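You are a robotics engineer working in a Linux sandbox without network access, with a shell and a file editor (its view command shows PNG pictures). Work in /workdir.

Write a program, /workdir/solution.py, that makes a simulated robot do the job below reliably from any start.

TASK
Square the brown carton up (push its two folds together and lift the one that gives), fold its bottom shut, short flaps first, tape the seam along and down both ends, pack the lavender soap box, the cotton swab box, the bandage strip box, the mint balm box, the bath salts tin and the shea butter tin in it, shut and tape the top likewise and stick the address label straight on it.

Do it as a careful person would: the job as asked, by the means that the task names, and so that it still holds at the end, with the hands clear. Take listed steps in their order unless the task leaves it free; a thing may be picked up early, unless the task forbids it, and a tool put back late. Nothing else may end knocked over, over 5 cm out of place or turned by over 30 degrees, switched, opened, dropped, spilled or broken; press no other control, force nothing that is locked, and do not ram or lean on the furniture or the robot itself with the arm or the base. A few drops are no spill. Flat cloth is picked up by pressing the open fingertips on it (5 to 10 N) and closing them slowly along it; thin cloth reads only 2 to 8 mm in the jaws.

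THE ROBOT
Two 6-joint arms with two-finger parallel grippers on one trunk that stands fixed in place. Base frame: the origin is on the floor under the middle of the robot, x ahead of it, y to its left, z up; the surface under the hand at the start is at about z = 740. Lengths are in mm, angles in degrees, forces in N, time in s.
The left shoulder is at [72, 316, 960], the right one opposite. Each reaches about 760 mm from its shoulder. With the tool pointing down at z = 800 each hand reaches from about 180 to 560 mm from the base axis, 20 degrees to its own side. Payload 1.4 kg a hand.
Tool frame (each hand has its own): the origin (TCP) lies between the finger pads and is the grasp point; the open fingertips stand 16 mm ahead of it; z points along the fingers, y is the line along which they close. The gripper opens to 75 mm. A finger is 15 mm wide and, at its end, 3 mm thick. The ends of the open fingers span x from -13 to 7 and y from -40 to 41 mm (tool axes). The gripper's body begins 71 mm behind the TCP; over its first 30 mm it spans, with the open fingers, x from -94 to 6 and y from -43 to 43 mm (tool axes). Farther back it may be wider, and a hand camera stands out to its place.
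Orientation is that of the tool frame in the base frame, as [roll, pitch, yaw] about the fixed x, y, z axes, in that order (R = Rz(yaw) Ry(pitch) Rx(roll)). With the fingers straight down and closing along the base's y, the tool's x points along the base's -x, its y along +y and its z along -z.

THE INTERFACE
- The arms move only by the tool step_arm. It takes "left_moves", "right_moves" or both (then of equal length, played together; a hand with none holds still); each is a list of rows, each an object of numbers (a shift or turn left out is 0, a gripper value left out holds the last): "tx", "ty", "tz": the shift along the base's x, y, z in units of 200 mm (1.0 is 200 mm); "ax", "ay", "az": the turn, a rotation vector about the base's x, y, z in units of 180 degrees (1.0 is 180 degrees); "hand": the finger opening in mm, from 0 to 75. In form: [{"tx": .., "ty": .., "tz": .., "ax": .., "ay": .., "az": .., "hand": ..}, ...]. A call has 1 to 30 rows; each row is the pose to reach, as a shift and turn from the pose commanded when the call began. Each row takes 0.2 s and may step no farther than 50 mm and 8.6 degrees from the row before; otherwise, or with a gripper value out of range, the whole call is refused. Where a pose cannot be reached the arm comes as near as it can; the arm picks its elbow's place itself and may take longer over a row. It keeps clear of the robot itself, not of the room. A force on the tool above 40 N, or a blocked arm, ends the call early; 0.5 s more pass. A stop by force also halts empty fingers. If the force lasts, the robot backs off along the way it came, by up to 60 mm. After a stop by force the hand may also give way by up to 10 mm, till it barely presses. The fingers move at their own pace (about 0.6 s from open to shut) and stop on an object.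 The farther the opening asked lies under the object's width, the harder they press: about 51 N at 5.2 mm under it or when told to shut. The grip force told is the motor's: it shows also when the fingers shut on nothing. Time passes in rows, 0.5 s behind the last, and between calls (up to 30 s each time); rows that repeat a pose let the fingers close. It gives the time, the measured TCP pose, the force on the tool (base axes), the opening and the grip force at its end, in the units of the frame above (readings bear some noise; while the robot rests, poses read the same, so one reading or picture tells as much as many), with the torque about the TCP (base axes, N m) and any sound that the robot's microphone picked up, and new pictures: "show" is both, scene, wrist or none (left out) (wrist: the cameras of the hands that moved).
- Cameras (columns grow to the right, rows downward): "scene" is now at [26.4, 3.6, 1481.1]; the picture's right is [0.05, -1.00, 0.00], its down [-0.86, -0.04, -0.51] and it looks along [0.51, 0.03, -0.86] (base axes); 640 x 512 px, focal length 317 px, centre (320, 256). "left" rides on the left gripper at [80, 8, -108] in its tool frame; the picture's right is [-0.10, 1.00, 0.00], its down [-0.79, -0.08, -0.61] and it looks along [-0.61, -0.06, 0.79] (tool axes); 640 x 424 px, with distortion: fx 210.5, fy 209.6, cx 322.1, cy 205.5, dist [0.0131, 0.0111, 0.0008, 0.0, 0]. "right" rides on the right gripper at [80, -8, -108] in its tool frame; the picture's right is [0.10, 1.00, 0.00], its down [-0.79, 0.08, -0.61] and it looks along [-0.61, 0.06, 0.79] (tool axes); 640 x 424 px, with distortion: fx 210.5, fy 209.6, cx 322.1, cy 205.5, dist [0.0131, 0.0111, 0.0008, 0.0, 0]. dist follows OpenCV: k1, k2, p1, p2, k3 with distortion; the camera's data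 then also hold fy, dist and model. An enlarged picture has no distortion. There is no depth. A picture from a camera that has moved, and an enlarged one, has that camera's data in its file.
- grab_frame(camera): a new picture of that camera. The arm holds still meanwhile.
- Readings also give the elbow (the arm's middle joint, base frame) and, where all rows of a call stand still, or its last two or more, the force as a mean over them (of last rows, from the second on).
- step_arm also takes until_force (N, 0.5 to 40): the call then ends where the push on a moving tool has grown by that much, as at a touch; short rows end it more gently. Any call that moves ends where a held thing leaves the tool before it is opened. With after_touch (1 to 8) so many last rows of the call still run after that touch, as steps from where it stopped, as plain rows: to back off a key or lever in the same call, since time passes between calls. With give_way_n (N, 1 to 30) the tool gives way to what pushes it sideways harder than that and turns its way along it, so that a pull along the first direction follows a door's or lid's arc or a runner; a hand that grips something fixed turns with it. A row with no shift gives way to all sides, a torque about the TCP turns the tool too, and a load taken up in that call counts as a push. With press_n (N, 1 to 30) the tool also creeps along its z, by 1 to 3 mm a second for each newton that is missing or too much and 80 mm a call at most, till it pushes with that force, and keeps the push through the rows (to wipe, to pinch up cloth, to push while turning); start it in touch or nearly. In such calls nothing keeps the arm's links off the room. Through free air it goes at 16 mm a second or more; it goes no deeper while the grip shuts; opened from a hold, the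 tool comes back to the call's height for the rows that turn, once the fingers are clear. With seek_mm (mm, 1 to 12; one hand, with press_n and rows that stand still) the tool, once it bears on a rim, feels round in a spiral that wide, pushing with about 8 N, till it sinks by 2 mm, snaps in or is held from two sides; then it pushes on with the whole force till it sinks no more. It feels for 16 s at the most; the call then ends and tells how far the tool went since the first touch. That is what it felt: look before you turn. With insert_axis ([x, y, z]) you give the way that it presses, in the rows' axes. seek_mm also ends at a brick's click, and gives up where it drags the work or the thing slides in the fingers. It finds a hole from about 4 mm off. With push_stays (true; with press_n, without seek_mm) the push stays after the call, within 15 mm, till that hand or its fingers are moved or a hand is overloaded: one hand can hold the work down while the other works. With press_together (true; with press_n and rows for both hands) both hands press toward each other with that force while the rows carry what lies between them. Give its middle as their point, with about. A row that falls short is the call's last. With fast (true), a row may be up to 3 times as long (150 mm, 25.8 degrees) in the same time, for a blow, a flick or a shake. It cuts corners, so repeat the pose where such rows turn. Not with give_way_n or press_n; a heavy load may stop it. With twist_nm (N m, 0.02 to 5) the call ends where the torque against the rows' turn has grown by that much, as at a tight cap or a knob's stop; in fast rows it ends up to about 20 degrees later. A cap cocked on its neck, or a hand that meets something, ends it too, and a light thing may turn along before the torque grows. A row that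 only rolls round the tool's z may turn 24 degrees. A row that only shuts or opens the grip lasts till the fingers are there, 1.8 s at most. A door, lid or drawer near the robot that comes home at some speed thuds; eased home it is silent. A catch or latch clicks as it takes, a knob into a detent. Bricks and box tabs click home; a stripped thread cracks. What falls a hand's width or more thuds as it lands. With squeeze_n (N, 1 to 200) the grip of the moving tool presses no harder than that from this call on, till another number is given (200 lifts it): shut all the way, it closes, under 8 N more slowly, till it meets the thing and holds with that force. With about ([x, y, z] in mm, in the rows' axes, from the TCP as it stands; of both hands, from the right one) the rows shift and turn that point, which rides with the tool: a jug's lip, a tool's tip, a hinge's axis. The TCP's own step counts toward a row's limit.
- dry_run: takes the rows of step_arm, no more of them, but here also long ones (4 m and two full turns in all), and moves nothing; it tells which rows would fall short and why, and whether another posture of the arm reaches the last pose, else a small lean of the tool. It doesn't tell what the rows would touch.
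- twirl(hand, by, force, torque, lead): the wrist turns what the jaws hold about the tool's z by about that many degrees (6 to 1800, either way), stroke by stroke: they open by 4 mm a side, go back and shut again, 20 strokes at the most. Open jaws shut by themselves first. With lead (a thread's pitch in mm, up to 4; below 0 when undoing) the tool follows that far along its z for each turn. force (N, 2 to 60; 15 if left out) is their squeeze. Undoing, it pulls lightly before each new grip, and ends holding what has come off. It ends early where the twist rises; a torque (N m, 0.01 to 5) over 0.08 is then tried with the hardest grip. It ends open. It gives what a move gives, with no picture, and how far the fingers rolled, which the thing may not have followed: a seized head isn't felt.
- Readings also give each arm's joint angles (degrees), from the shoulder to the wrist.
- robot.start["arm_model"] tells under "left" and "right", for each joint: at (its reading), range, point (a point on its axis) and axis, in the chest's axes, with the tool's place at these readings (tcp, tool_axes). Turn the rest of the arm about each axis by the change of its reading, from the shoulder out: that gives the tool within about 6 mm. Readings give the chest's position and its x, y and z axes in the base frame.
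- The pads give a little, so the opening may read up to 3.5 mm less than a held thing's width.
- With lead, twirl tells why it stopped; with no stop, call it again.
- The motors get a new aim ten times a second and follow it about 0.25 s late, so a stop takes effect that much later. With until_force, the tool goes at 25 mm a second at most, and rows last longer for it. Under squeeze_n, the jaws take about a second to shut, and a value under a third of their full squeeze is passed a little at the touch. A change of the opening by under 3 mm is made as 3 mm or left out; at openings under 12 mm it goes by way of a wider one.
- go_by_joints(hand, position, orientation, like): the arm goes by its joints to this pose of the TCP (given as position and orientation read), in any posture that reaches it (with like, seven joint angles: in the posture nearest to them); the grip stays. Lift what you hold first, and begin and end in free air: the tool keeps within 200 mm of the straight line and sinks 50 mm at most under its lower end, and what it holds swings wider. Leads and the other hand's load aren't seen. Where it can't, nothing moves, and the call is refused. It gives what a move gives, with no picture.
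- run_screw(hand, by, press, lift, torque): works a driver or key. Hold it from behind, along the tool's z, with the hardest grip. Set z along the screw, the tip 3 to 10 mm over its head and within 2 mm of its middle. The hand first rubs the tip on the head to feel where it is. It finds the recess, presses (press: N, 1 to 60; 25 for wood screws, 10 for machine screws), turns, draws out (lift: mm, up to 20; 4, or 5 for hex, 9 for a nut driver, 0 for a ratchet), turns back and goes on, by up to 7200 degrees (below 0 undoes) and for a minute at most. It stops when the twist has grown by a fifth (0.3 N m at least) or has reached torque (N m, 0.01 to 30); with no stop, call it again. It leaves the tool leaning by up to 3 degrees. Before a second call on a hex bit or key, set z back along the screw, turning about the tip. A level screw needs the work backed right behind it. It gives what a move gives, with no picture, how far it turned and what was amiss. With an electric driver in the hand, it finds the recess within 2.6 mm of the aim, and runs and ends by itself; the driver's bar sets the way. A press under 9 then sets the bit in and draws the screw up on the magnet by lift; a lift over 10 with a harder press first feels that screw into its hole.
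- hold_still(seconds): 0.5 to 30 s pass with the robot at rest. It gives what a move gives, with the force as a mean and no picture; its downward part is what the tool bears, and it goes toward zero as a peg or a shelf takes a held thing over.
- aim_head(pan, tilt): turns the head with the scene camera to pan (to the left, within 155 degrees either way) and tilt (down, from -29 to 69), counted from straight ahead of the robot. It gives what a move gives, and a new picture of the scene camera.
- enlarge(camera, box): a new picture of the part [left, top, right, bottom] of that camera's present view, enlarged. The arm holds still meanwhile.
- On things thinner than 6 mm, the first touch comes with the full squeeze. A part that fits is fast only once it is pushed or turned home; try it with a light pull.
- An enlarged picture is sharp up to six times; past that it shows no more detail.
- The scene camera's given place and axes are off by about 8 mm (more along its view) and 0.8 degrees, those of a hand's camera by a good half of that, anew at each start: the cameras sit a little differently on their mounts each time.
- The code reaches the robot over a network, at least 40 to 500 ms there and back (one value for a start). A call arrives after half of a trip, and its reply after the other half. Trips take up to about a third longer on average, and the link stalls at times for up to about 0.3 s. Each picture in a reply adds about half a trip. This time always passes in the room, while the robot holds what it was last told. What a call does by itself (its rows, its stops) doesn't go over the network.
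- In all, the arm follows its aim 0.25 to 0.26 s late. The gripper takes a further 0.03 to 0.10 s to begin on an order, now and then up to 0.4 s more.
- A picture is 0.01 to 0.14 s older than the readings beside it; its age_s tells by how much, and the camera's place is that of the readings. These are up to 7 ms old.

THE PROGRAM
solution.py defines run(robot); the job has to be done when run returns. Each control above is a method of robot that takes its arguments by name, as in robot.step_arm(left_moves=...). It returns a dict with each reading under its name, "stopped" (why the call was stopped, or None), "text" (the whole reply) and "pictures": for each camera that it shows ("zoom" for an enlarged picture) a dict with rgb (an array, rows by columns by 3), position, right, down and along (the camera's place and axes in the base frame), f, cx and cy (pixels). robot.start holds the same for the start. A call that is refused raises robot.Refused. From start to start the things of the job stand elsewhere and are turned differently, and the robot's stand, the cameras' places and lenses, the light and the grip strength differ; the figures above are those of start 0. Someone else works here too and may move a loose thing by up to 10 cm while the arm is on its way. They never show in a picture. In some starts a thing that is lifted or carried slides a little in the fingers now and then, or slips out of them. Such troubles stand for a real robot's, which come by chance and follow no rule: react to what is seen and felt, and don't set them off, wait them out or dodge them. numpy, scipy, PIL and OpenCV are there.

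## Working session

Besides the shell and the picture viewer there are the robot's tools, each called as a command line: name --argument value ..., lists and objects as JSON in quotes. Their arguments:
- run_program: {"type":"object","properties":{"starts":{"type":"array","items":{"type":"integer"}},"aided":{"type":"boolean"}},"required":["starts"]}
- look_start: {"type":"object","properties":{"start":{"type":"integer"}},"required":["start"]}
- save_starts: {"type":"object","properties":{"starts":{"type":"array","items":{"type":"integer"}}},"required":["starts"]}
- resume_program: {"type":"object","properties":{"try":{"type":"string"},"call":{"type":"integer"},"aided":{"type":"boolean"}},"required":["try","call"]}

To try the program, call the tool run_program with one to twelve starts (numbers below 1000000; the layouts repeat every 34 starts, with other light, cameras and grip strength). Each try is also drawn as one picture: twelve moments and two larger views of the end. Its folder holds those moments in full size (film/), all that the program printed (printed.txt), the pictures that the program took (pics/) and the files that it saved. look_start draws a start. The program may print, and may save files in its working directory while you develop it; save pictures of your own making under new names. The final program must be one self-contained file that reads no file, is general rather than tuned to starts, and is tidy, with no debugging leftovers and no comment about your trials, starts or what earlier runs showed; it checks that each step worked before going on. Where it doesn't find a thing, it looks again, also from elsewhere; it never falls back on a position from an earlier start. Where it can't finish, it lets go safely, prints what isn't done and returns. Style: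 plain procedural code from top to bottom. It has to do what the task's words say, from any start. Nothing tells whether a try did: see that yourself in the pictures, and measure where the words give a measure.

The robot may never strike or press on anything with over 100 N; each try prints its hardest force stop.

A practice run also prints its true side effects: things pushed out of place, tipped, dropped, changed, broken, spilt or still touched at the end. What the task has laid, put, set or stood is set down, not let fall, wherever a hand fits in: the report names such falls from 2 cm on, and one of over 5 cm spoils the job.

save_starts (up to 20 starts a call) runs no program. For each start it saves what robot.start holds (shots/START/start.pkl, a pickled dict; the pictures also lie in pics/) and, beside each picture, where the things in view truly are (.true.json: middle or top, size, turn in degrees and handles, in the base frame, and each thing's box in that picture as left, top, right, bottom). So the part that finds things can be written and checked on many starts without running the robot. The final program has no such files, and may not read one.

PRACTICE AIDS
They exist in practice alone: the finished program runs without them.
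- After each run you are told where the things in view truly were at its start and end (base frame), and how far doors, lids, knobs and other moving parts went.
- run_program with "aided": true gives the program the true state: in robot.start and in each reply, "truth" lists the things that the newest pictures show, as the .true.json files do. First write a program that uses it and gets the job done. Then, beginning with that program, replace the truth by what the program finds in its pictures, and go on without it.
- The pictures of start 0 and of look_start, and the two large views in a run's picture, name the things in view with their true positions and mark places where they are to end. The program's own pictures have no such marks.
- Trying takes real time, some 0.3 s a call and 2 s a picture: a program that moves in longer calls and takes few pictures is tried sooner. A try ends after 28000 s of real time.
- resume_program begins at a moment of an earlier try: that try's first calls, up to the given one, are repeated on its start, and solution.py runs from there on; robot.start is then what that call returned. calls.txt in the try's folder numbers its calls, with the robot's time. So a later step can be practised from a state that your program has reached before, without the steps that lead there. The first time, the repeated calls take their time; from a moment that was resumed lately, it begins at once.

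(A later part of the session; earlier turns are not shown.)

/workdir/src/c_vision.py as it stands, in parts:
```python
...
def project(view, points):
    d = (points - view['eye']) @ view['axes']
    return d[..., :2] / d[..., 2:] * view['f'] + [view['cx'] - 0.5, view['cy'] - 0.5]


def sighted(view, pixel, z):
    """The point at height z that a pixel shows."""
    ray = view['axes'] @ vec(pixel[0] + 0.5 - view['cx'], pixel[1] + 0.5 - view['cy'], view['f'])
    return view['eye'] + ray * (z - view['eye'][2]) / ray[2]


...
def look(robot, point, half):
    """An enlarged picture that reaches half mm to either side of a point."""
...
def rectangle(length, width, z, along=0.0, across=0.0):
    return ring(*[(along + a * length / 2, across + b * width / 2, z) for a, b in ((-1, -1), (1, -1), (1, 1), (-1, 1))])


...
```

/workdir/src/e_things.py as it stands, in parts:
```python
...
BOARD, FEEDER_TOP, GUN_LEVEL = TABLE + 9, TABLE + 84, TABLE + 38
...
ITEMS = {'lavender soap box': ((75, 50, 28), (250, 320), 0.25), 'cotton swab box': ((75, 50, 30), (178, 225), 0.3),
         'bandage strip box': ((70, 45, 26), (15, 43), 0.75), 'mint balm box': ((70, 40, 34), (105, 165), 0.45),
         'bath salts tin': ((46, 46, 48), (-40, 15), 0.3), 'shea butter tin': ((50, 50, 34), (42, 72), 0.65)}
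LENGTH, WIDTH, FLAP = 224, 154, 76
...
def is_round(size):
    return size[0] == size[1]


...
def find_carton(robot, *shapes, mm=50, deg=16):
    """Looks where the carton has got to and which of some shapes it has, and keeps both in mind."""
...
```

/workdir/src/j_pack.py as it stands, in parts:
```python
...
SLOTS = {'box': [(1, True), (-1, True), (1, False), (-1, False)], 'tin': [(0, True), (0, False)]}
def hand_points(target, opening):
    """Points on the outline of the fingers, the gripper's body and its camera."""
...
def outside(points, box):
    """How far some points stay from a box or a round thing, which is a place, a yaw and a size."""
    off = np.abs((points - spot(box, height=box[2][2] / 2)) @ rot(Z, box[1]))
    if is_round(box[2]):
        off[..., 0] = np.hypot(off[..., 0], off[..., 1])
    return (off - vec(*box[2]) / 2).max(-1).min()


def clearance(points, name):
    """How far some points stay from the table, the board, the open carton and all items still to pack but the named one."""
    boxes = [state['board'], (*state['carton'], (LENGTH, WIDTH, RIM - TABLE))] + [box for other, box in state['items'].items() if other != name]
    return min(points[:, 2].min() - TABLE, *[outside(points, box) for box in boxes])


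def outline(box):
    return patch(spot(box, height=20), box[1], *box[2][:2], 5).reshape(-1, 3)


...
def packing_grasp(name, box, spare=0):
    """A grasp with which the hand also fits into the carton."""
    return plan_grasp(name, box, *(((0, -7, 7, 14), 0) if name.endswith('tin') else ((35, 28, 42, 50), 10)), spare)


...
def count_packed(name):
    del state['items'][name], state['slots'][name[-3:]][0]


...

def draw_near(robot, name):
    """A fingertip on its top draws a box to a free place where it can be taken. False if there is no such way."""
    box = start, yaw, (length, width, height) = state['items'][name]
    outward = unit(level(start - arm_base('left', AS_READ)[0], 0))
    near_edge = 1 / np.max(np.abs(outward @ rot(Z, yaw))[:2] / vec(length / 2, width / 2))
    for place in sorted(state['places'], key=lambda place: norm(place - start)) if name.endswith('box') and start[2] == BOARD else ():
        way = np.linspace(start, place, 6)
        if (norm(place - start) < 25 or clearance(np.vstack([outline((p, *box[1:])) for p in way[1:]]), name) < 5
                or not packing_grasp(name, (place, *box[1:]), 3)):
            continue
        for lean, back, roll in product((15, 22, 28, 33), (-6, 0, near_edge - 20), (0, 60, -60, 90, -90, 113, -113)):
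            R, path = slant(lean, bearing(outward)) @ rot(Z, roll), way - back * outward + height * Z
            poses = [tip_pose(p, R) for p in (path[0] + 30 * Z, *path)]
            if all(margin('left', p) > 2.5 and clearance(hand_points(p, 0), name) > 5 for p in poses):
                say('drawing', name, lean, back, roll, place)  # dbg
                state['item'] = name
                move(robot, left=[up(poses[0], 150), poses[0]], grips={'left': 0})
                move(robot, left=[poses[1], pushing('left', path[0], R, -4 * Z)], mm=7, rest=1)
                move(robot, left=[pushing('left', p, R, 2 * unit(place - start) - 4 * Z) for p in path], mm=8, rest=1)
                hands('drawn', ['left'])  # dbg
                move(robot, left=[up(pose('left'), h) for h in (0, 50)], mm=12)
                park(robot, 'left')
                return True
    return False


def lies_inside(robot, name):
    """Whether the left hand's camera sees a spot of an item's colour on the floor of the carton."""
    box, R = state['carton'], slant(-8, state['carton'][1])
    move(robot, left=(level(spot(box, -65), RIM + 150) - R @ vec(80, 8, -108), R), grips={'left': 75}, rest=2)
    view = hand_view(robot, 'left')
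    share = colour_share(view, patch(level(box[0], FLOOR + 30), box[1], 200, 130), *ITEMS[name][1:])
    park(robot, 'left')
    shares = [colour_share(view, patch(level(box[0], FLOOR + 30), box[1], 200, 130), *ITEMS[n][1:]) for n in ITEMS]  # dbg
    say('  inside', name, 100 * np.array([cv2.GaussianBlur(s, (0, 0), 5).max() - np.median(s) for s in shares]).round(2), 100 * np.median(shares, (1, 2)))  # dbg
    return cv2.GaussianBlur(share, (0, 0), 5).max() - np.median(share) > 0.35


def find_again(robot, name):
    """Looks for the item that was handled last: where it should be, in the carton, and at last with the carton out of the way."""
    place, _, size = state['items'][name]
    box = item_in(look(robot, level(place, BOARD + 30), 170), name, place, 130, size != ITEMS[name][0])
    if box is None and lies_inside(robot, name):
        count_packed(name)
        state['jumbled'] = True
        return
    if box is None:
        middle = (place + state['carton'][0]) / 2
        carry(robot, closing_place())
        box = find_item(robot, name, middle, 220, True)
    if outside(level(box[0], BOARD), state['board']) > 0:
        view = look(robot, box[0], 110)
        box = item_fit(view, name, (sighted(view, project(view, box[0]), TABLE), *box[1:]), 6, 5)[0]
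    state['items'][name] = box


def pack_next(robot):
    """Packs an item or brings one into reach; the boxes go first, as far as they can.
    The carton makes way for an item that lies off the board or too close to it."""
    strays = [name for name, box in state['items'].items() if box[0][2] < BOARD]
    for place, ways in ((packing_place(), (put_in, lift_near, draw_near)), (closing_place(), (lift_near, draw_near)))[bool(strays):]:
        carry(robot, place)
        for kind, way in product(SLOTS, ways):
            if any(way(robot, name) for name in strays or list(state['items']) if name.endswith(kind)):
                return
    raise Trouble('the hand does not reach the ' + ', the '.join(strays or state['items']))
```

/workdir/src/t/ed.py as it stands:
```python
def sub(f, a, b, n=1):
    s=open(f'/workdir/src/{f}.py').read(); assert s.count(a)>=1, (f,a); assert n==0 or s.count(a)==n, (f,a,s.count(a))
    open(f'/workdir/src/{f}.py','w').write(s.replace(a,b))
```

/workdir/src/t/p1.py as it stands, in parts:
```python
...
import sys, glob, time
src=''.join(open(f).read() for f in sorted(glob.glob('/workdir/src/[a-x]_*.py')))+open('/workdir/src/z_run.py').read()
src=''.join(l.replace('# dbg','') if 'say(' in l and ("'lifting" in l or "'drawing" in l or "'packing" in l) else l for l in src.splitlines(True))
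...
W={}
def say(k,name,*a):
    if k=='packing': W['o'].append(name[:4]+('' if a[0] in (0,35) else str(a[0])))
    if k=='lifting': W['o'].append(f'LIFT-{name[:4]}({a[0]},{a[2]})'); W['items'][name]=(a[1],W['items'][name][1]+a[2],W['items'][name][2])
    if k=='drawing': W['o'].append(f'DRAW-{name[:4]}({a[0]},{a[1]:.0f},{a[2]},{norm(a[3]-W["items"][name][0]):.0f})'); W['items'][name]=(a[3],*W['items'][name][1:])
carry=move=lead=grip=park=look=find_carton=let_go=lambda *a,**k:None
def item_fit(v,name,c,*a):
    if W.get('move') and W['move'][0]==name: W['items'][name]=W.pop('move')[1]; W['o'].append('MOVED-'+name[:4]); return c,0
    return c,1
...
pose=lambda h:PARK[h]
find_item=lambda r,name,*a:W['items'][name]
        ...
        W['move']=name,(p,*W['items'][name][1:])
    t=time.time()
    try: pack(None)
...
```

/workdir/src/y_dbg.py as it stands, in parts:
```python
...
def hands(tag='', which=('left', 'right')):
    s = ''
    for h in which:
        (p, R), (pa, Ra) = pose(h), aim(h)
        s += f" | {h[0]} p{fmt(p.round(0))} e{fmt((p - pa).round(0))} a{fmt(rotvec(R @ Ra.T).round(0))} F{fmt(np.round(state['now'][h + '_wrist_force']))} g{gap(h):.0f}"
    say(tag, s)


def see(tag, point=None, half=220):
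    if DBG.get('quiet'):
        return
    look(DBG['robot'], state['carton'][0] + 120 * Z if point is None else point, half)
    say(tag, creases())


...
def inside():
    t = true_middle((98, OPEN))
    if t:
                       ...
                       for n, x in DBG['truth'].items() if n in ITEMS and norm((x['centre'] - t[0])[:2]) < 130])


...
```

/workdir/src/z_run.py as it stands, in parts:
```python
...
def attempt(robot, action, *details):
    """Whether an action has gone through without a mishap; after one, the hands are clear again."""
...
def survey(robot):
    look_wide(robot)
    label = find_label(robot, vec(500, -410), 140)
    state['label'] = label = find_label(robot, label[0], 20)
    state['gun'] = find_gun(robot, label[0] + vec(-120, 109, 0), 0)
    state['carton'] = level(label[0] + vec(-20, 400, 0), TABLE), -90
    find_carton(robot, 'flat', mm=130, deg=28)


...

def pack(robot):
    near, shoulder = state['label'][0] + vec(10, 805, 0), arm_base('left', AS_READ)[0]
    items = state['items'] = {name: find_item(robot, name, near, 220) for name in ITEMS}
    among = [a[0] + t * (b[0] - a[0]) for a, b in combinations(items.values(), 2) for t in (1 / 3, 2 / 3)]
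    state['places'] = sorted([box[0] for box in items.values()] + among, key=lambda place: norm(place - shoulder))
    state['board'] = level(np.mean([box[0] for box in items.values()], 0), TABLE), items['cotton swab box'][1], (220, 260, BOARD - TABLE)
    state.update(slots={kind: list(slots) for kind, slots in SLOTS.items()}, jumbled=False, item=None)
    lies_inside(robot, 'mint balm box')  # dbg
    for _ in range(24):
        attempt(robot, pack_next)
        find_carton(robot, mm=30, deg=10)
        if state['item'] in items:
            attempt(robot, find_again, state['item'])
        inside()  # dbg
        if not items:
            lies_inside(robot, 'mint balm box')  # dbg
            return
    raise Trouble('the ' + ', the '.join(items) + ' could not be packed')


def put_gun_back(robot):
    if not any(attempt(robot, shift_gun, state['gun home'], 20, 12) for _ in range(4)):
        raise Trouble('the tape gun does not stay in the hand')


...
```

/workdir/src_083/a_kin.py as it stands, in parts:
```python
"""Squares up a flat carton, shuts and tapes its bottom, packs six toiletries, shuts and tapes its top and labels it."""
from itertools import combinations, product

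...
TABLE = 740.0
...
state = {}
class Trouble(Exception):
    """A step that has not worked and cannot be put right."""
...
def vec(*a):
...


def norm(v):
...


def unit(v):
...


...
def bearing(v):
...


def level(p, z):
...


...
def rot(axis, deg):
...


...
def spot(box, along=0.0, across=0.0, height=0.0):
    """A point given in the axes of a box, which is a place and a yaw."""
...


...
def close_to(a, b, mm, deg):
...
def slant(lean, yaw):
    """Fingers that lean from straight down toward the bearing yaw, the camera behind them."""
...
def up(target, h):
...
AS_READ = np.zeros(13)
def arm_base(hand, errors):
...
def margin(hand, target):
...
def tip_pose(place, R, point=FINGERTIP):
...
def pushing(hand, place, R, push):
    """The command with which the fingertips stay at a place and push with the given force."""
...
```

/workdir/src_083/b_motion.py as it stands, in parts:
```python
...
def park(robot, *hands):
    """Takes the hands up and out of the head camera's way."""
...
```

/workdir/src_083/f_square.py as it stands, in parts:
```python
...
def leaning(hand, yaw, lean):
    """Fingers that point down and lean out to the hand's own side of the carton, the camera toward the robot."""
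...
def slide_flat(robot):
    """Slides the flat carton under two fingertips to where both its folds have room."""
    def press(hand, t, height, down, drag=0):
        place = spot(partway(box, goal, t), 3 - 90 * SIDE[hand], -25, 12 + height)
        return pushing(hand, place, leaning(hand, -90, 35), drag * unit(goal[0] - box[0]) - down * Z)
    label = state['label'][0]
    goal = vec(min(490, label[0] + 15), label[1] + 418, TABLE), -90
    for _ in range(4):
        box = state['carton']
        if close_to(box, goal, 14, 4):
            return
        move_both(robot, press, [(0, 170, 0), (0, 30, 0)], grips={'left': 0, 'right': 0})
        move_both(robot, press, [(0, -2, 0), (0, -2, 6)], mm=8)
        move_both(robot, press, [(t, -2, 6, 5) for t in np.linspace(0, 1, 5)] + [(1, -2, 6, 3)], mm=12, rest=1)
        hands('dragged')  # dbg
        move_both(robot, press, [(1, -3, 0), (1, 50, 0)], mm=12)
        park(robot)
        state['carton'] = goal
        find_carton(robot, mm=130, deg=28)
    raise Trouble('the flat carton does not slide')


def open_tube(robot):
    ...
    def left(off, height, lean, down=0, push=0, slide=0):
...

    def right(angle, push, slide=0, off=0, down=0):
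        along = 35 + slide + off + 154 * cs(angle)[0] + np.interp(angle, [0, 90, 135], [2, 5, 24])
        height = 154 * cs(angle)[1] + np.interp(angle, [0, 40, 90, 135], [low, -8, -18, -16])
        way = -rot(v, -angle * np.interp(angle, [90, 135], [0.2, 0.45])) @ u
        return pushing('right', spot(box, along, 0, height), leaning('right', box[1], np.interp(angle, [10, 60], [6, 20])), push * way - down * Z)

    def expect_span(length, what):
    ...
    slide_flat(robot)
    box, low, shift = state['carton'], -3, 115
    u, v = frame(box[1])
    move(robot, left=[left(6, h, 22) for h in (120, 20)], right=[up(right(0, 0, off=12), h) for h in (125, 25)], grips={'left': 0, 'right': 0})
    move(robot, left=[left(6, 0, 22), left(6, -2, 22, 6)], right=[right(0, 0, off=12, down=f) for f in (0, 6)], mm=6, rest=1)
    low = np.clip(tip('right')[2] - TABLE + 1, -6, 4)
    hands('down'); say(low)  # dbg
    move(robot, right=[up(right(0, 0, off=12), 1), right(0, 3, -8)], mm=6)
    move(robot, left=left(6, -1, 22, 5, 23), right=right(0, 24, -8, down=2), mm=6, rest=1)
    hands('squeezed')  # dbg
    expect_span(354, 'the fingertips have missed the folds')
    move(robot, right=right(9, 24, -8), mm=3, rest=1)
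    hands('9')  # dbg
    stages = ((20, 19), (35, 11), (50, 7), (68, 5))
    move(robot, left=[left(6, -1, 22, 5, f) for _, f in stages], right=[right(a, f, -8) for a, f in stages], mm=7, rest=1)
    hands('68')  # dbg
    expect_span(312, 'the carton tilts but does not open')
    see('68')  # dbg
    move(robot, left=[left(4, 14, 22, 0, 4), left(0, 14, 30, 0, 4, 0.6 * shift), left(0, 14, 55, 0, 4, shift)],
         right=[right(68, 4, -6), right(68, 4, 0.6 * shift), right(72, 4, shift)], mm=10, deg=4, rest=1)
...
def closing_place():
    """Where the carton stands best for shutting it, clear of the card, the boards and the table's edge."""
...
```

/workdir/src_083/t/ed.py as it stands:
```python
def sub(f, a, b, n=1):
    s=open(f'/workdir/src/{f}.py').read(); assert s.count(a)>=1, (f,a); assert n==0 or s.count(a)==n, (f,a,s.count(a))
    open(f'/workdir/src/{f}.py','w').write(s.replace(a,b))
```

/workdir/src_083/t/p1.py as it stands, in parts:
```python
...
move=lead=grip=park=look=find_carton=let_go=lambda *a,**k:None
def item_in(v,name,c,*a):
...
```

```bash
cd /workdir/src; python3 - <<'E'
import sys; sys.path.insert(0,'t')
from ed import sub
sub('f_square','''    label = state['label'][0]
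    goal = vec(min(490, label[0] + 15), label[1] + 418, TABLE), -90
    for _ in range(4):
        box = state['carton']
        if close_to(box, goal, 14, 4):
            return
''','''    label, board = state['label'][0], state['board']
    corner = min(spot(board, *a)[1] for a, _ in rectangle(*board[2][:2], 0))
    goal = vec(min(490, label[0] + 15), np.clip(corner - 208, label[1] + 406, label[1] + 428), TABLE), -90
    for slack in (6, 6, 8, 14):
        box = state['carton']
        if close_to(box, goal, 14, 4) and abs(box[0][1] - goal[0][1]) < slack:
            return
''')
sub('f_square','''    def right(angle, push, slide=0, off=0, down=0):
''','''    def right(angle, push, slide=0, off=0, down=0):
''')
sub('f_square','''        return pushing('right', spot(box, along, 0, height), leaning('right', box[1], np.interp(angle, [10, 60], [6, 20])), push * way - down * Z)
''','''        R = rot(Z, 20 * (angle == 0 and off > 0)) @ leaning('right', box[1], np.interp(angle, [10, 60], [6, 20]))
        return pushing('right', spot(box, along, 0, height), R, push * way - down * Z)
''')
sub('f_square','''    move(robot, left=left(6, -1, 22, 5, 23), right=right(0, 24, -8, down=2), mm=6, rest=1)
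    hands('squeezed')  # dbg
    expect_span(354, 'the fingertips have missed the folds')
''','''    for force, span in (9, 384), (24, 354):
        move(robot, left=left(6, -1, 22, 5, force - 1), right=right(0, force, -8, down=2), mm=6, rest=1)
        hands('squeezed')  # dbg
        expect_span(span, 'the fingertips have missed the folds')
''')
sub('z_run','''    state['carton'] = level(label[0] + vec(-20, 400, 0), TABLE), -90
''','''    items = state['items'] = {name: find_item(robot, name, label[0] + vec(10, 805, 0), 220) for name in ITEMS}
    state['board'] = level(np.mean([box[0] for box in items.values()], 0), TABLE), items['cotton swab box'][1], (220, 260, BOARD - TABLE)
    state['carton'] = level(label[0] + vec(-20, 400, 0), TABLE), -90
''')
s=open('z_run.py').read()
a=s.index('def pack('); b=s.index('def put_gun_back(')
s=s[:a]+'''def pack(robot):
    items = state['items'] = {name: find_item(robot, name, state['board'][0], 170) for name in ITEMS}
    places = [a[0] + t * (b[0] - a[0]) for a, b in permutations(items.values(), 2) for t in (0, 1 / 3)]
    state['places'] = sorted(np.unique(places, axis=0), key=lambda place: norm(place - arm_base('left', AS_READ)[0]))
    state.update(slots={kind: list(slots) for kind, slots in SLOTS.items()}, jumbled=False, item=None)
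    for _ in range(24):
        attempt(robot, pack_next)
        find_carton(robot, mm=30, deg=10)
        if state['item'] in items:
            attempt(robot, find_again, state['item'])
        inside()  # dbg
        if not items:
            lies_inside(robot, 'mint balm box')  # dbg
            return
    raise Trouble('the ' + ', the '.join(items) + ' could not be packed')


'''+s[b:]
open('z_run.py','w').write(s)
sub('a_kin','from itertools import combinations, product','from itertools import permutations, product')

s=open('j_pack.py').read()
a=s.index('def draw_near('); b=s.index('def lies_inside(')
s=s[:a]+'''def draw_near(robot, name):
    """The fingertips reach over a box's far edge and draw it to a free place where it can be taken. False if there is no such way."""
    box = start, yaw, (length, width, height) = state['items'][name]
    outward = bearing(start - arm_base('left', AS_READ)[0])
    for place in sorted(state['places'], key=lambda place: norm(place - start)) if name.endswith('box') and start[2] == BOARD else ():
        way = np.linspace(start, place, 6)
        if (norm(place - start) < 25 or clearance(np.vstack([outline((p, *box[1:])) for p in way[1:]]), name) < 5
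                or not packing_grasp(name, (place, *box[1:]), 3)):
            continue
        along = unit(place - start)
        path = way + height * Z - along * (3 + 1 / np.max(np.abs(along @ rot(Z, yaw))[:2] / vec(length / 2, width / 2)))
        for lean, (roll, opening) in product((30, 38, 45, 50, 56), ((0, 26), (60, 0), (-60, 0), (90, 0), (-90, 0))):
            R = slant(lean, outward) @ rot(Z, roll)
            poses = [tip_pose(p, R) for p in (path[0] + 30 * Z, *path)]
            if all(margin('left', p) > 2.5 and clearance(hand_points(p, opening), name) > 5 for p in poses):
                say('drawing', name, lean, roll, place)  # dbg
                state['item'] = name
                move(robot, left=[up(poses[0], 150), poses[0]], grips={'left': opening})
                move(robot, left=[poses[1], pushing('left', path[0], R, -4 * Z)], mm=7, rest=1)
                hands('on', ['left']); see('on', start, 130)  # dbg
                move(robot, left=[pushing('left', p, R, 3 * along - 3 * Z) for p in path], mm=8, rest=1)
                hands('drawn', ['left']); see('drawn', start, 130)  # dbg
                move(robot, left=[up(pose('left'), h) for h in (0, 50)], mm=12)
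                park(robot, 'left')
                return True
    return False


'''+s[b:]
a=s.index('def find_again('); b=s.index('def pack_next(')
s=s[:a]+'''def find_again(robot, name):
    """Looks for the item that was handled last: where it should be, then with the carton out of the way, and in the carton."""
    place, middle = state['items'][name][0], (state['items'][name][0] + state['carton'][0]) / 2
    box = item_in(look(robot, level(place, BOARD + 30), 170), name, place, 130, True)
    if box is None or box[2] != ITEMS[name][0]:
        carry(robot, closing_place())
        box = item_in(look(robot, level(middle, BOARD + 30), 260), name, middle, 220, True)
    if box is None and not lies_inside(robot, name):
        box = find_item(robot, name, middle, 220, True)
    if box is None or outside(box[0], (*state['carton'], (LENGTH, WIDTH, FLAP))) < 0:
        count_packed(name)
        state['jumbled'] = True
    elif outside(box[0], state['board']) > 0:
        view = look(robot, box[0], 110)
        state['items'][name] = item_fit(view, name, (sighted(view, project(view, box[0]), TABLE), *box[1:]), 6, 5)[0]
    else:
        state['items'][name] = box


'''+s[b:]
open('j_pack.py','w').write(s)
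sub('j_pack','np.median(share) > 0.35','np.median(share) > 0.2')
sub('t/p1',"W['o'].append(f'DRAW-{name[:4]}({a[0]},{a[1]:.0f},{a[2]},{norm(a[3]-W[\"items\"][name][0]):.0f})'); W['items'][name]=(a[3],","W['o'].append(f'DRAW-{name[:4]}({a[0]},{a[1]:.0f},{norm(a[2]-W[\"items\"][name][0]):.0f})'); W['items'][name]=(a[2],")
sub('t/p1',"    t=time.time()","    t=time.time(); state['board']=level(np.mean([T[k]['centre'] for k in ITEMS],0),TABLE),T['cotton swab box']['yaw'],(220,260,9)")
E
python3 t/p1.py all 0; python3 t/p1.py 1,9,26,16,33,21,28,14,11,29,31 8 | grep -E "TROUBLE|DRAW"
```

```text
1 bath DRAW-band(30,60,53) band DRAW-lave(45,90,138) lave DRAW-mint(30,60,123) mint DRAW-cott(45,90,157) cott shea 2s
9 lave cott band mint50 LIFT-bath(50,0) bath LIFT-shea(56,0) shea 1s
16 lave cott band mint LIFT-bath(42,0) bath LIFT-shea(42,0) shea 2s
21 lave band LIFT-cott(0,0) cott LIFT-mint(0,0) mint bath shea 1s
26 cott mint band50 LIFT-lave(56,0) lave shea-7 LIFT-bath(42,0) bath-7 1s
33 lave cott band mint shea LIFT-bath(42,0) bath 1s
1 bath DRAW-band(30,60,53) band DRAW-lave(45,90,138) lave MOVED-lave DRAW-lave(38,90,114) lave DRAW-mint(30,60,123) mint DRAW-cott(45,90,157) cott shea 2s
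1 bath DRAW-band(30,60,53) band DRAW-lave(45,90,138) lave DRAW-mint(30,60,123) mint MOVED-mint DRAW-mint(30,-60,170) mint DRAW-cott(45,90,157) cott shea 2s
1 bath DRAW-band(30,60,53) band DRAW-lave(45,90,138) lave DRAW-mint(30,60,123) mint MOVED-mint DRAW-cott(45,-90,177) cott shea14 mint 2s
1 bath DRAW-band(30,60,53) band DRAW-lave(45,90,138) lave MOVED-lave DRAW-lave(38,90,115) lave DRAW-mint(30,60,123) mint DRAW-cott(45,90,157) cott shea 2s
1 bath MOVED-bath DRAW-band(30,60,64) band DRAW-lave(45,90,143) lave bath DRAW-mint(30,60,123) mint DRAW-cott(45,90,157) cott shea 2s
1 bath DRAW-band(30,60,53) band DRAW-lave(45,90,138) lave MOVED-lave DRAW-lave(50,90,154) lave DRAW-mint(30,60,123) mint DRAW-cott(45,90,157) cott shea 2s
1 bath DRAW-band(30,60,53) band DRAW-lave(45,90,138) lave DRAW-mint(30,60,123) mint MOVED-mint DRAW-mint(30,90,86) mint DRAW-cott(45,90,157) cott shea 2s
1 bath DRAW-band(30,60,53) band DRAW-lave(45,90,138) lave DRAW-mint(30,60,123) mint DRAW-cott(45,90,157) cott shea MOVED-shea shea 2s
9 lave cott band mint50 LIFT-bath(50,0) bath LIFT-shea(56,0) MOVED-shea TROUBLE the hand does not reach the shea butter tin[721] 1s
9 lave cott band mint50 MOVED-mint DRAW-mint(50,90,57) mint50 LIFT-bath(50,0) bath LIFT-shea(56,0) shea 1s
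9 lave cott MOVED-cott band DRAW-cott(30,90,41) cott mint50 LIFT-bath(50,0) bath LIFT-shea(56,0) shea 1s
9 lave cott band MOVED-band DRAW-band(30,60,41) band mint50 LIFT-bath(50,0) bath LIFT-shea(56,0) shea 1s
9 lave cott band mint50 LIFT-bath(50,0) bath LIFT-shea(56,0) MOVED-shea TROUBLE the hand does not reach the shea butter tin[738] 1s
26 cott MOVED-cott shea-7 LIFT-band(42,0) band LIFT-bath(42,0) DRAW-mint(30,60,113) cott mint50 LIFT-lave(56,0) lave bath-7 3s
26 cott mint band50 LIFT-lave(56,0) MOVED-lave shea-7 LIFT-bath(42,0) bath-7 TROUBLE the hand does not reach the lavender soap box[738] 4s
26 cott MOVED-cott shea-7 LIFT-band(42,0) band LIFT-bath(42,0) DRAW-mint(30,60,113) cott mint50 LIFT-lave(56,0) lave bath-7 3s
21 lave band LIFT-cott(0,0) cott LIFT-mint(0,0) MOVED-mint DRAW-mint(38,0,87) mint bath shea 1s
21 lave MOVED-lave LIFT-cott(0,-60) cott LIFT-mint(0,30) mint28 DRAW-lave(30,0,50) lave band bath shea 2s
```

```bash
cd /workdir/src; python3 - <<'E'
import sys; sys.path.insert(0,'t')
from ed import sub
sub('j_pack','''    """The fingertips reach over a box's far edge and draw it to a free place where it can be taken. False if there is no such way."""''',
'''    """The fingertips reach over an item's far edge, or else onto its top, and draw it to a free place where it can be taken.
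    False if there is no such way."""''')
sub('j_pack',"if name.endswith('box') and start[2] == BOARD else ():","if start[2] == BOARD else ():")
sub('j_pack','''        path = way + height * Z - along * (3 + 1 / np.max(np.abs(along @ rot(Z, yaw))[:2] / vec(length / 2, width / 2)))
        for lean, (roll, opening) in product((30, 38, 45, 50, 56), ((0, 26), (60, 0), (-60, 0), (90, 0), (-90, 0))):
            R = slant(lean, outward) @ rot(Z, roll)
''','''        edge = length / 2 if is_round(box[2]) else 0.5 / np.max(np.abs(along @ rot(Z, yaw))[:2] / vec(length, width))
        for reach, lean, roll in product((edge + 3, 0), (30, 38, 45, 50, 56, 62), (0, 60, -60, 90, -90)):
            R, opening, path = slant(lean, outward) @ rot(Z, roll), 0 if roll else 26, way + height * Z - reach * along
''')
E
python3 t/p1.py 9,26 8 | grep -E "TROUBLE"; python3 mk.py quiet
```

```text
(no output)
```

run_program --starts '[1,21,5,19,6,28]' --aided true

```text
start 1: the program ran to its end; ended at 1572 s after 666 calls; force stops 0; side effects: none; picture: runs/087_start1/film.png
truly, at the start (base frame, mm): brown carton middle [471.0, 85.0, 742.0], turned -90.0 degrees; lavender soap box middle [694.0, 523.0, 763.0], turned -75.0 degrees; brown carton inside top [428.0, 85.0, 818.0], turned -90.0 degrees; cotton swab box middle [724.0, 417.0, 764.0], turned -75.0 degrees; bandage strip box middle [612.0, 500.0, 762.0], turned -75.0 degrees; mint balm box middle [642.0, 394.0, 766.0], turned -75.0 degrees; bath salts tin middle [535.0, 479.0, 773.0], turned -75.0 degrees; shea butter tin middle [564.0, 373.0, 766.0], turned -75.0 degrees; address label middle [530.0, -398.0, 824.0], turned -90.0 degrees; brown carton back bottom flap middle [384.0, -65.0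, 751.0], turned to 0.0 degrees (shut 90.0, open 0.0); brown carton front bottom flap middle [384.0, 85.0, 742.0], turned to 0.0 degrees (shut 90.0, open 0.0); brown carton left bottom flap middle [388.0, 120.0, 748.0], turned to 0.0 degrees (shut 90.0, open 0.0); brown carton back wall middle [470.0, -65.0, 751.0], turned to 178.0 degrees (shut 90.0, open 0.0); brown carton left wall middle [471.0, 120.0, 748.0], turned to 2.0 degrees (shut 90.0, open 0.0); brown carton back top flap middle [557.0, -65.0, 751.0], turned to 0.0 degrees (shut 90.0, open 0.0); brown carton front top flap middle [557.0, 85.0, 742.0], turned to 0.0 degrees (shut 90.0, open 0.0)
truly, at the end (base frame, mm): brown carton middle [537.0, -63.0, 790.0], turned -121.0 degrees; lavender soap box middle [544.0, 13.0, 761.0], turned -118.0 degrees; cotton swab box middle [489.0, 42.0, 762.0], turned -121.0 degrees; bandage strip box middle [473.0, -112.0, 760.0], turned 58.0 degrees; mint balm box middle [417.0, -80.0, 764.0], turned -123.0 degrees; bath salts tin middle [513.0, -48.0, 767.0], turned -111.0 degrees; shea butter tin middle [454.0, -15.0, 761.0], turned 48.0 degrees; address label middle [443.0, -7.0, 840.0], turned -30.0 degrees; label feeder middle [556.0, -398.0, 786.0], turned -90.0 degrees; packing work board middle [505.0, -335.0, 744.0], turned -90.0 degrees
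truly, parts that move: brown carton back bottom flap turns from 90 (shut) to 0 (open) degrees: 0 at the start, -9.7 to 90.3 on the way, 90 at the end; brown carton front bottom flap turns from 90 (shut) to 0 (open) degrees: 0 at the start, -1.6 to 90.3 on the way, 90 at the end; brown carton left bottom flap turns from 90 (shut) to 0 (open) degrees: 0 at the start, 0 to 108.1 on the way, 89.7 at the end; brown carton back wall turns from 90 (shut) to 0 (open) degrees: 178 at the start, 45 to 178 on the way, 92.4 at the end; brown carton left wall turns from 90 (shut) to 0 (open) degrees: 2 at the start, 2 to 135 on the way, 87.6 at the end; brown carton back top flap turns from 90 (shut) to 0 (open) degrees: 0 at the start, -1.3 to 90.3 on the way, 90.3 at the end; brown carton front top flap turns from 90 (shut) to 0 (open) degrees: 0 at the start, -9.2 to 90.3 on the way, 90.2 at the end; brown carton left top flap turns from 90 (shut) to 0 (open) degrees: 0 at the start, -1 to 107.4 on the way, 90 at the end
Mishap: stopped in row 7 (left hand): the held thing left the tool; the commanded pose is now the measured one.
Mishap: the mint balm box has been moved.

start 21: the program ran to its end; ended at 1429 s after 566 calls; force stops 0; side effects: none; picture: runs/087_start21/film.png
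truly, at the start (base frame, mm): lavender soap box middle [581.0, 439.0, 763.0], turned -121.0 degrees; brown carton inside top [406.0, 147.0, 819.0], turned -97.0 degrees; cotton swab box middle [524.0, 345.0, 764.0], turned -121.0 degrees; bandage strip box middle [508.0, 483.0, 762.0], turned -121.0 degrees; mint balm box middle [451.0, 389.0, 766.0], turned -121.0 degrees; bath salts tin middle [439.0, 525.0, 773.0], turned -121.0 degrees; shea butter tin middle [383.0, 430.0, 766.0], turned -121.0 degrees; address label middle [515.0, -330.0, 824.0], turned -86.0 degrees; brown carton back bottom flap middle [344.0, 4.0, 751.0], turned to 0.0 degrees (shut 90.0, open 0.0); brown carton back wall middle [429.0, -7.0, 751.0], turned to 178.0 degrees (shut 90.0, open 0.0); brown carton front bottom flap middle [362.0, 152.0, 742.0], turned to -0.0 degrees (shut 90.0, open 0.0); brown carton left bottom flap middle [370.0, 187.0, 748.0], turned to 0.0 degrees (shut 90.0, open 0.0); toiletries work board middle [475.0, 439.0, 744.0], turned -121.0 degrees; brown carton back top flap middle [515.0, -18.0, 751.0], turned to 0.0 degrees (shut 90.0, open 0.0); brown carton left wall middle [452.0, 177.0, 748.0], turned to 2.0 degrees (shut 90.0, open 0.0); brown carton front top flap middle [533.0, 131.0, 742.0], turned to -0.0 degrees (shut 90.0, open 0.0)
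truly, at the end (base frame, mm): brown carton middle [529.0, -19.0, 790.0], turned -121.0 degrees; lavender soap box middle [464.0, -63.0, 761.0], turned 57.0 degrees; cotton swab box middle [535.0, 56.0, 762.0], turned -117.0 degrees; bandage strip box middle [411.0, -36.0, 760.0], turned 60.0 degrees; mint balm box middle [481.0, 86.0, 764.0], turned -121.0 degrees; bath salts tin middle [505.0, -6.0, 767.0], turned 116.0 degrees; shea butter tin middle [444.0, 25.0, 760.0], turned 117.0 degrees; address label middle [434.0, 33.0, 840.0], turned -30.0 degrees; toiletries work board middle [475.0, 439.0, 744.0], turned -121.0 degrees
truly, parts that move: brown carton back bottom flap turns from 90 (shut) to 0 (open) degrees: 0 at the start, -9.4 to 90.3 on the way, 90 at the end; brown carton back wall turns from 90 (shut) to 0 (open) degrees: 178 at the start, 45 to 178 on the way, 92.4 at the end; brown carton front bottom flap turns from 90 (shut) to 0 (open) degrees: -0 at the start, -1.1 to 90.3 on the way, 90 at the end; brown carton left bottom flap turns from 90 (shut) to 0 (open) degrees: 0 at the start, 0 to 106.7 on the way, 89.7 at the end; brown carton back top flap turns from 90 (shut) to 0 (open) degrees: 0 at the start, -1.3 to 90.3 on the way, 90.2 at the end; brown carton left wall turns from 90 (shut) to 0 (open) degrees: 2 at the start, 2 to 135 on the way, 87.6 at the end; brown carton front top flap turns from 90 (shut) to 0 (open) degrees: -0 at the start, -10.1 to 90.3 on the way, 90.2 at the end; brown carton left top flap turns from 90 (shut) to 0 (open) degrees: 0 at the start, 0 to 106 on the way, 89.9 at the end
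Mishap: the carton tilts but does not open.
Mishap: the bandage strip box has been moved.

start 5: the program ran to its end; ended at 1275 s after 535 calls; force stops 0; side effects: none; picture: runs/087_start5/film.png
truly, at the start (base frame, mm): brown carton middle [402.0, 27.0, 742.0], turned -91.0 degrees; lavender soap box middle [427.0, 224.0, 763.0], turned 141.0 degrees; brown carton inside top [360.0, 28.0, 818.0], turned -91.0 degrees; cotton swab box middle [342.0, 294.0, 764.0], turned 141.0 degrees; bandage strip box middle [481.0, 290.0, 762.0], turned 141.0 degrees; mint balm box middle [395.0, 360.0, 766.0], turned 141.0 degrees; bath salts tin middle [531.0, 352.0, 773.0], turned 141.0 degrees; shea butter tin middle [446.0, 422.0, 766.0], turned 141.0 degrees; address label middle [466.0, -440.0, 824.0], turned -87.0 degrees; brown carton back bottom flap middle [313.0, -121.0, 751.0], turned to 0.0 degrees (shut 90.0, open 0.0); brown carton front bottom flap middle [316.0, 29.0, 742.0], turned to 0.0 degrees (shut 90.0, open 0.0); brown carton left bottom flap middle [320.0, 64.0, 748.0], turned to 0.0 degrees (shut 90.0, open 0.0); brown carton back wall middle [399.0, -123.0, 751.0], turned to 178.0 degrees (shut 90.0, open 0.0); toiletries work board middle [441.0, 329.0, 744.0], turned 141.0 degrees; brown carton left wall middle [403.0, 62.0, 748.0], turned to 2.0 degrees (shut 90.0, open 0.0); brown carton back top flap middle [485.0, -125.0, 751.0], turned to 0.0 degrees (shut 90.0, open 0.0)
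truly, at the end (base frame, mm): brown carton middle [523.0, -61.0, 790.0], turned -121.0 degrees; lavender soap box middle [461.0, -104.0, 761.0], turned 58.0 degrees; cotton swab box middle [526.0, 9.0, 762.0], turned -121.0 degrees; bandage strip box middle [402.0, -74.0, 760.0], turned 60.0 degrees; mint balm box middle [471.0, 44.0, 764.0], turned -120.0 degrees; bath salts tin middle [498.0, -50.0, 767.0], turned -62.0 degrees; shea butter tin middle [439.0, -14.0, 761.0], turned 21.0 degrees; address label middle [427.0, -5.0, 840.0], turned -30.0 degrees; label feeder middle [492.0, -439.0, 786.0], turned -87.0 degrees; packing work board middle [438.0, -378.0, 744.0], turned -87.0 degrees; red tape gun middle [433.0, -316.0, 778.0], turned -1.0 degrees; toiletries work board middle [441.0, 329.0, 744.0], turned 141.0 degrees
truly, parts that move: brown carton back bottom flap turns from 90 (shut) to 0 (open) degrees: 0 at the start, -10.4 to 90.3 on the way, 90 at the end; brown carton front bottom flap turns from 90 (shut) to 0 (open) degrees: 0 at the start, -1.8 to 90.3 on the way, 90 at the end; brown carton left bottom flap turns from 90 (shut) to 0 (open) degrees: 0 at the start, 0 to 109.5 on the way, 89.7 at the end; brown carton back wall turns from 90 (shut) to 0 (open) degrees: 178 at the start, 45 to 178 on the way, 92.4 at the end; brown carton left wall turns from 90 (shut) to 0 (open) degrees: 2 at the start, 2 to 135 on the way, 87.6 at the end; brown carton back top flap turns from 90 (shut) to 0 (open) degrees: 0 at the start, -0.5 to 90.3 on the way, 90.2 at the end; brown carton left top flap turns from 90 (shut) to 0 (open) degrees: 0 at the start, 0 to 107.3 on the way, 89.9 at the end; brown carton front top flap turns from 90 (shut)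 to 0 (open) degrees: 0 at the start, -10.2 to 90.3 on the way, 90.2 at the end

start 19: the program ran to its end; ended at 179 s after 95 calls; force stops 0; side effects: none; picture: runs/087_start19/film.png
truly, at the start (base frame, mm): brown carton middle [401.0, -7.0, 742.0], turned -97.0 degrees; lavender soap box middle [529.0, 397.0, 763.0], turned -59.0 degrees; brown carton inside top [359.0, -2.0, 818.0], turned -97.0 degrees; cotton swab box middle [586.0, 303.0, 764.0], turned -59.0 degrees; bandage strip box middle [456.0, 353.0, 762.0], turned -59.0 degrees; mint balm box middle [513.0, 259.0, 766.0], turned -59.0 degrees; bath salts tin middle [388.0, 312.0, 773.0], turned -59.0 degrees; shea butter tin middle [445.0, 218.0, 766.0], turned -59.0 degrees; address label middle [411.0, -474.0, 824.0], turned -93.0 degrees; brown carton front bottom flap middle [315.0, 3.0, 742.0], turned to 0.0 degrees (shut 90.0, open 0.0); brown carton left bottom flap middle [323.0, 37.0, 748.0], turned to 0.0 degrees (shut 90.0, open 0.0); brown carton back bottom flap middle [298.0, -146.0, 751.0], turned to 0.0 degrees (shut 90.0, open 0.0); brown carton left wall middle [405.0, 28.0, 748.0], turned to 2.0 degrees (shut 90.0, open 0.0); brown carton back wall middle [384.0, -156.0, 751.0], turned to 178.0 degrees (shut 90.0, open 0.0); brown carton left top flap middle [487.0, 18.0, 748.0], turned to 0.0 degrees (shut 90.0, open 0.0); brown carton front top flap middle [487.0, -17.0, 742.0], turned to 0.0 degrees (shut 90.0, open 0.0)
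truly, at the end (base frame, mm): brown carton middle [426.0, 11.0, 742.0], turned -93.0 degrees; lavender soap box middle [529.0, 397.0, 763.0], turned -59.0 degrees; brown carton inside top [384.0, 13.0, 818.0], turned -93.0 degrees; cotton swab box middle [586.0, 303.0, 764.0], turned -59.0 degrees; bandage strip box middle [456.0, 353.0, 762.0], turned -59.0 degrees; mint balm box middle [513.0, 259.0, 766.0], turned -59.0 degrees; bath salts tin middle [388.0, 312.0, 773.0], turned -59.0 degrees; shea butter tin middle [445.0, 218.0, 766.0], turned -59.0 degrees; address label middle [411.0, -474.0, 824.0], turned -93.0 degrees; label feeder middle [437.0, -475.0, 786.0], turned -93.0 degrees; packing work board middle [390.0, -409.0, 744.0], turned -93.0 degrees; red tape gun middle [392.0, -346.0, 778.0], turned -3.0 degrees; toiletries work board middle [480.0, 304.0, 744.0], turned -59.0 degrees
truly, parts that move: brown carton front bottom flap turns from 90 (shut) to 0 (open) degrees: 0 at the start, 0 to 0 on the way, 0 at the end; brown carton left bottom flap turns from 90 (shut) to 0 (open) degrees: 0 at the start, 0 to 0 on the way, 0 at the end; brown carton back bottom flap turns from 90 (shut) to 0 (open) degrees: 0 at the start, 0 to 0 on the way, 0 at the end; brown carton left wall turns from 90 (shut) to 0 (open) degrees: 2 at the start, 2 to 2 on the way, 2 at the end; brown carton back wall turns from 90 (shut) to 0 (open) degrees: 178 at the start, 178 to 178 on the way, 178 at the end; brown carton left top flap turns from 90 (shut) to 0 (open) degrees: 0 at the start, 0 to 0 on the way, 0 at the end; brown carton front top flap turns from 90 (shut) to 0 (open) degrees: 0 at the start, 0 to 0 on the way, 0 at the end; brown carton back top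 flap turns from 90 (shut) to 0 (open) degrees: 0 at the start, 0 to 0 on the way, 0 at the end
Stopped at squaring the carton up: the flat carton does not slide. Not done: squaring the carton up, standing it bottom up, folding the bottom shut, taping the bottom, turning it upright, packing, bringing it back, folding the top shut, taping the top, putting the tape gun back, sticking the label on.

start 6: the program ran to its end; ended at 595 s after 290 calls; force stops 0; side effects: none; picture: runs/087_start6/film.png
truly, at the start (base frame, mm): brown carton middle [428.0, 27.0, 742.0], turned -101.0 degrees; lavender soap box middle [435.0, 251.0, 763.0], turned 143.0 degrees; brown carton inside top [387.0, 35.0, 818.0], turned -101.0 degrees; cotton swab box middle [347.0, 318.0, 764.0], turned 143.0 degrees; bandage strip box middle [486.0, 319.0, 762.0], turned 143.0 degrees; mint balm box middle [399.0, 385.0, 766.0], turned 143.0 degrees; bath salts tin middle [535.0, 382.0, 773.0], turned 143.0 degrees; shea butter tin middle [447.0, 449.0, 766.0], turned 143.0 degrees; address label middle [430.0, -448.0, 824.0], turned -90.0 degrees; brown carton front bottom flap middle [343.0, 44.0, 742.0], turned to 0.0 degrees (shut 90.0, open 0.0); brown carton back bottom flap middle [315.0, -104.0, 751.0], turned to 0.0 degrees (shut 90.0, open 0.0); brown carton left bottom flap middle [354.0, 77.0, 748.0], turned to 0.0 degrees (shut 90.0, open 0.0); brown carton back wall middle [399.0, -120.0, 751.0], turned to 178.0 degrees (shut 90.0, open 0.0); brown carton left wall middle [435.0, 62.0, 748.0], turned to 2.0 degrees (shut 90.0, open 0.0); brown carton front top flap middle [513.0, 11.0, 742.0], turned to 0.0 degrees (shut 90.0, open 0.0);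 brown carton left top flap middle [516.0, 46.0, 748.0], turned to 0.0 degrees (shut 90.0, open 0.0)
truly, at the end (base frame, mm): brown carton middle [398.0, -39.0, 790.0], turned -136.0 degrees; lavender soap box middle [435.0, 251.0, 763.0], turned 143.0 degrees; brown carton inside top [344.0, 17.0, 748.0], turned -136.0 degrees; cotton swab box middle [347.0, 318.0, 764.0], turned 143.0 degrees; bandage strip box middle [486.0, 319.0, 762.0], turned 143.0 degrees; mint balm box middle [399.0, 385.0, 766.0], turned 143.0 degrees; bath salts tin middle [535.0, 382.0, 773.0], turned 143.0 degrees; shea butter tin middle [447.0, 449.0, 766.0], turned 143.0 degrees; address label middle [430.0, -448.0, 824.0], turned -90.0 degrees; red tape gun middle [301.0, -394.0, 778.0], turned -91.0 degrees; label feeder middle [456.0, -448.0, 786.0], turned -90.0 degrees; packing work board middle [405.0, -385.0, 744.0], turned -90.0 degrees; toiletries work board middle [446.0, 356.0, 744.0], turned 143.0 degrees
truly, parts that move: brown carton front bottom flap turns from 90 (shut) to 0 (open) degrees: 0 at the start, -1.2 to 90.3 on the way, 90.2 at the end; brown carton back bottom flap turns from 90 (shut) to 0 (open) degrees: 0 at the start, -10.8 to 90.3 on the way, 90.3 at the end; brown carton left bottom flap turns from 90 (shut) to 0 (open) degrees: 0 at the start, 0 to 108.2 on the way, 89.9 at the end; brown carton back wall turns from 90 (shut) to 0 (open) degrees: 178 at the start, 45 to 178 on the way, 92.4 at the end; brown carton left wall turns from 90 (shut) to 0 (open) degrees: 2 at the start, 2 to 135 on the way, 87.6 at the end; brown carton front top flap turns from 90 (shut) to 0 (open) degrees: 0 at the start, -10.5 to 3.2 on the way, 1.3 at the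 end; brown carton left top flap turns from 90 (shut) to 0 (open) degrees: 0 at the start, -0.3 to 3.3 on the way, -0.3 at the end; brown carton back top flap turns from 90 (shut) to 0 (open) degrees: 0 at the start, -0.8 to 1 on the way, 0.2 at the end
Stopped at packing: the cotton swab box is not to be seen. Not done: packing, bringing it back, folding the top shut, taping the top, putting the tape gun back, sticking the label on.

start 28: the program ran to its end; ended at 1189 s after 545 calls; force stops 0; side effects: none; picture: runs/087_start28/film.png
truly, at the start (base frame, mm): brown carton middle [501.0, 24.0, 742.0], turned -97.0 degrees; lavender soap box middle [563.0, 250.0, 763.0], turned -169.0 degrees; brown carton inside top [459.0, 30.0, 818.0], turned -97.0 degrees; cotton swab box middle [455.0, 229.0, 764.0], turned -169.0 degrees; bandage strip box middle [547.0, 333.0, 762.0], turned -169.0 degrees; mint balm box middle [439.0, 312.0, 766.0], turned -169.0 degrees; bath salts tin middle [532.0, 412.0, 773.0], turned -169.0 degrees; shea butter tin middle [424.0, 391.0, 766.0], turned -169.0 degrees; address label middle [593.0, -451.0, 824.0], turned -89.0 degrees; brown carton back bottom flap middle [397.0, -114.0, 751.0], turned to 0.0 degrees (shut 90.0, open 0.0); brown carton front bottom flap middle [416.0, 35.0, 742.0], turned to 0.0 degrees (shut 90.0, open 0.0); brown carton right bottom flap middle [396.0, -149.0, 744.0], turned to -0.0 degrees (shut 90.0, open 0.0); brown carton left bottom flap middle [424.0, 70.0, 748.0], turned to 0.0 degrees (shut 90.0, open 0.0); brown carton back wall middle [482.0, -124.0, 751.0], turned to 178.0 degrees (shut 90.0, open 0.0); brown carton left wall middle [506.0, 59.0, 748.0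], turned to 2.0 degrees (shut 90.0, open 0.0); brown carton back top flap middle [568.0, -135.0, 751.0], turned to 0.0 degrees (shut 90.0, open 0.0)
truly, at the end (base frame, mm): brown carton middle [556.0, -63.0, 790.0], turned -120.0 degrees; lavender soap box middle [491.0, -106.0, 761.0], turned 60.0 degrees; brown carton inside top [489.0, -24.0, 748.0], turned -120.0 degrees; cotton swab box middle [558.0, 12.0, 762.0], turned -116.0 degrees; bandage strip box middle [438.0, -78.0, 760.0], turned 60.0 degrees; mint balm box middle [507.0, 45.0, 764.0], turned -119.0 degrees; bath salts tin middle [529.0, -51.0, 767.0], turned -7.0 degrees; shea butter tin middle [474.0, -18.0, 760.0], turned 72.0 degrees; address label middle [464.0, -4.0, 840.0], turned -29.0 degrees; toiletries work board middle [492.0, 328.0, 744.0], turned -169.0 degrees
truly, parts that move: brown carton back bottom flap turns from 90 (shut) to 0 (open) degrees: 0 at the start, -10.5 to 90.3 on the way, 90 at the end; brown carton front bottom flap turns from 90 (shut) to 0 (open) degrees: 0 at the start, -1.3 to 90.3 on the way, 90 at the end; brown carton right bottom flap turns from 90 (shut) to 0 (open) degrees: -0 at the start, -0 to 111.3 on the way, 89.7 at the end; brown carton left bottom flap turns from 90 (shut) to 0 (open) degrees: 0 at the start, 0 to 108.5 on the way, 89.7 at the end; brown carton back wall turns from 90 (shut) to 0 (open) degrees: 178 at the start, 45 to 178 on the way, 92.3 at the end; brown carton left wall turns from 90 (shut) to 0 (open) degrees: 2 at the start, 2 to 135 on the way, 87.7 at the end; brown carton back top flap turns from 90 (shut) to 0 (open) degrees: 0 at the start, -1 to 90.3 on the way, 90.2 at the end; brown carton left top flap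 turns from 90 (shut) to 0 (open) degrees: 0 at the start, -0.2 to 105.9 on the way, 89.9 at the end
Mishap: stopped in row 6 (left hand): the held thing left the tool; the commanded pose is now the measured one.
```

```bash
cd /workdir; cat > src/t/s.sh <<'E'
for d in /workdir/runs/$1*; do echo "=== $d"; grep -E "MISHAP|STOPPED|span|!! s|tape \[|lifting|drawing|drawn|#[0-9]+ label \[" $d/log.txt | cut -c1-150; done
E
sh src/t/s.sh 087
```

```text
=== /workdir/runs/087_start1
#75   span 366.10 384
#76   span 354.17 354
#78   span 306.21 312
#224   tape [76.4 70.6 63 44.7 54.1 65.3]
#267 drawing bandage strip box 30 60 [557.9 483.8 749]
#270 drawn  | l p[575 489 788] e[20 7 12] a[2 -5 -1] F[5 1 3] g0
#295 drawing lavender soap box 50 60 [531.9 476.4 749]
#298 drawn  | l p[529 476 767] e[-1 1 -1] a[0 1 -0] F[3 1 -2] g0
#302 drawing lavender soap box 45 90 [531.9 476.4 749]
#305 drawn  | l p[547 481 787] e[17 5 17] a[2 -5 -1] F[4 1 3] g0
#321 drawing mint balm box 30 60 [567.7 448.4 749]
#324 drawn  | l p[590 428 797] e[19 -1 10] a[0 -4 -1] F[5 -1 3] g0
#334   !! stopped in row 7 (left hand): the held thing left the tool; the commanded pose is now the measured one 
#334 MISHAP stopped in row 7 (left hand): the held thing left the tool; the commanded pose is now the measured one
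#368 MISHAP the mint balm box has been moved
#412 drawing cotton swab box 50 90 [531.9 476.4 749]
#415 drawn  | l p[532 467 767] e[-1 1 -4] a[0 0 0] F[3 0 -2] g0
#419 drawing cotton swab box 50 -60 [531.9 476.4 749]
#422 drawn  | l p[534 465 769] e[-1 0 -3] a[-0 1 0] F[4 1 -2] g0
#426 drawing cotton swab box 45 -90 [531.9 476.4 749]
#429 drawn  | l p[552 467 788] e[15 1 15] a[0 -4 -0] F[5 0 2] g0
#595   tape [75.6 71.2 67.2 43.3 56.4 71.5]
#664 label [443 -7 840] y-30.0 t0 c[537 -63 790] y-121.0 t90 
=== /workdir/runs/087_start19
#94 STOPPED the flat carton does not slide
=== /workdir/runs/087_start21
#75   span 366.20 384
#76   span 353.20 354
#78   span 362.49 312
#79 MISHAP the carton tilts but does not open
#89   span 365.55 384
#90   span 353.08 354
#92   span 305.49 312
#238   tape [80 77 71.4 50 59.1 67.7]
#305 MISHAP the bandage strip box has been moved
#325 lifting mint balm box 0 [472.9 419.8 749] 0
#494   tape [75.7 75.1 71.6 56.6 59.1 70.8]
#564 label [434 33 840] y-30.0 t0 c[529 -19 790] y-121.0 t90 
=== /workdir/runs/087_start28
#75   span 367.42 384
#76   span 355.38 354
#78   span 306.95 312
#223   tape [79 74.6 63.7 49.8 63.6 72.3]
#280   !! stopped in row 6 (left hand): the held thing left the tool; the commanded pose is now the measured one thud
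#280 MISHAP stopped in row 6 (left hand): the held thing left the tool; the commanded pose is now the measured one
#476   tape [73.6 71.5 65 43.3 62.2 74]
#543 label [464 -4 840] y-29.0 t0 c[556 -63 790] y-120.0 t90 
=== /workdir/runs/087_start5
#75   span 366.99 384
#76   span 354.46 354
#78   span 303.48 312
#224   tape [81 76.1 68.6 50.6 65.2 67.5]
#464   tape [79.1 77.5 74.3 56.8 61.5 71.6]
#533 label [427 -5 840] y-30.0 t0 c[523 -61 790] y-121.0 t90 
=== /workdir/runs/087_start6
#94   span 366.60 384
#95   span 355.46 354
#97   span 308.21 312
#242   tape [75.7 72.3 62 51.4 74 67.8]
#289 STOPPED the cotton swab box is not to be seen
```

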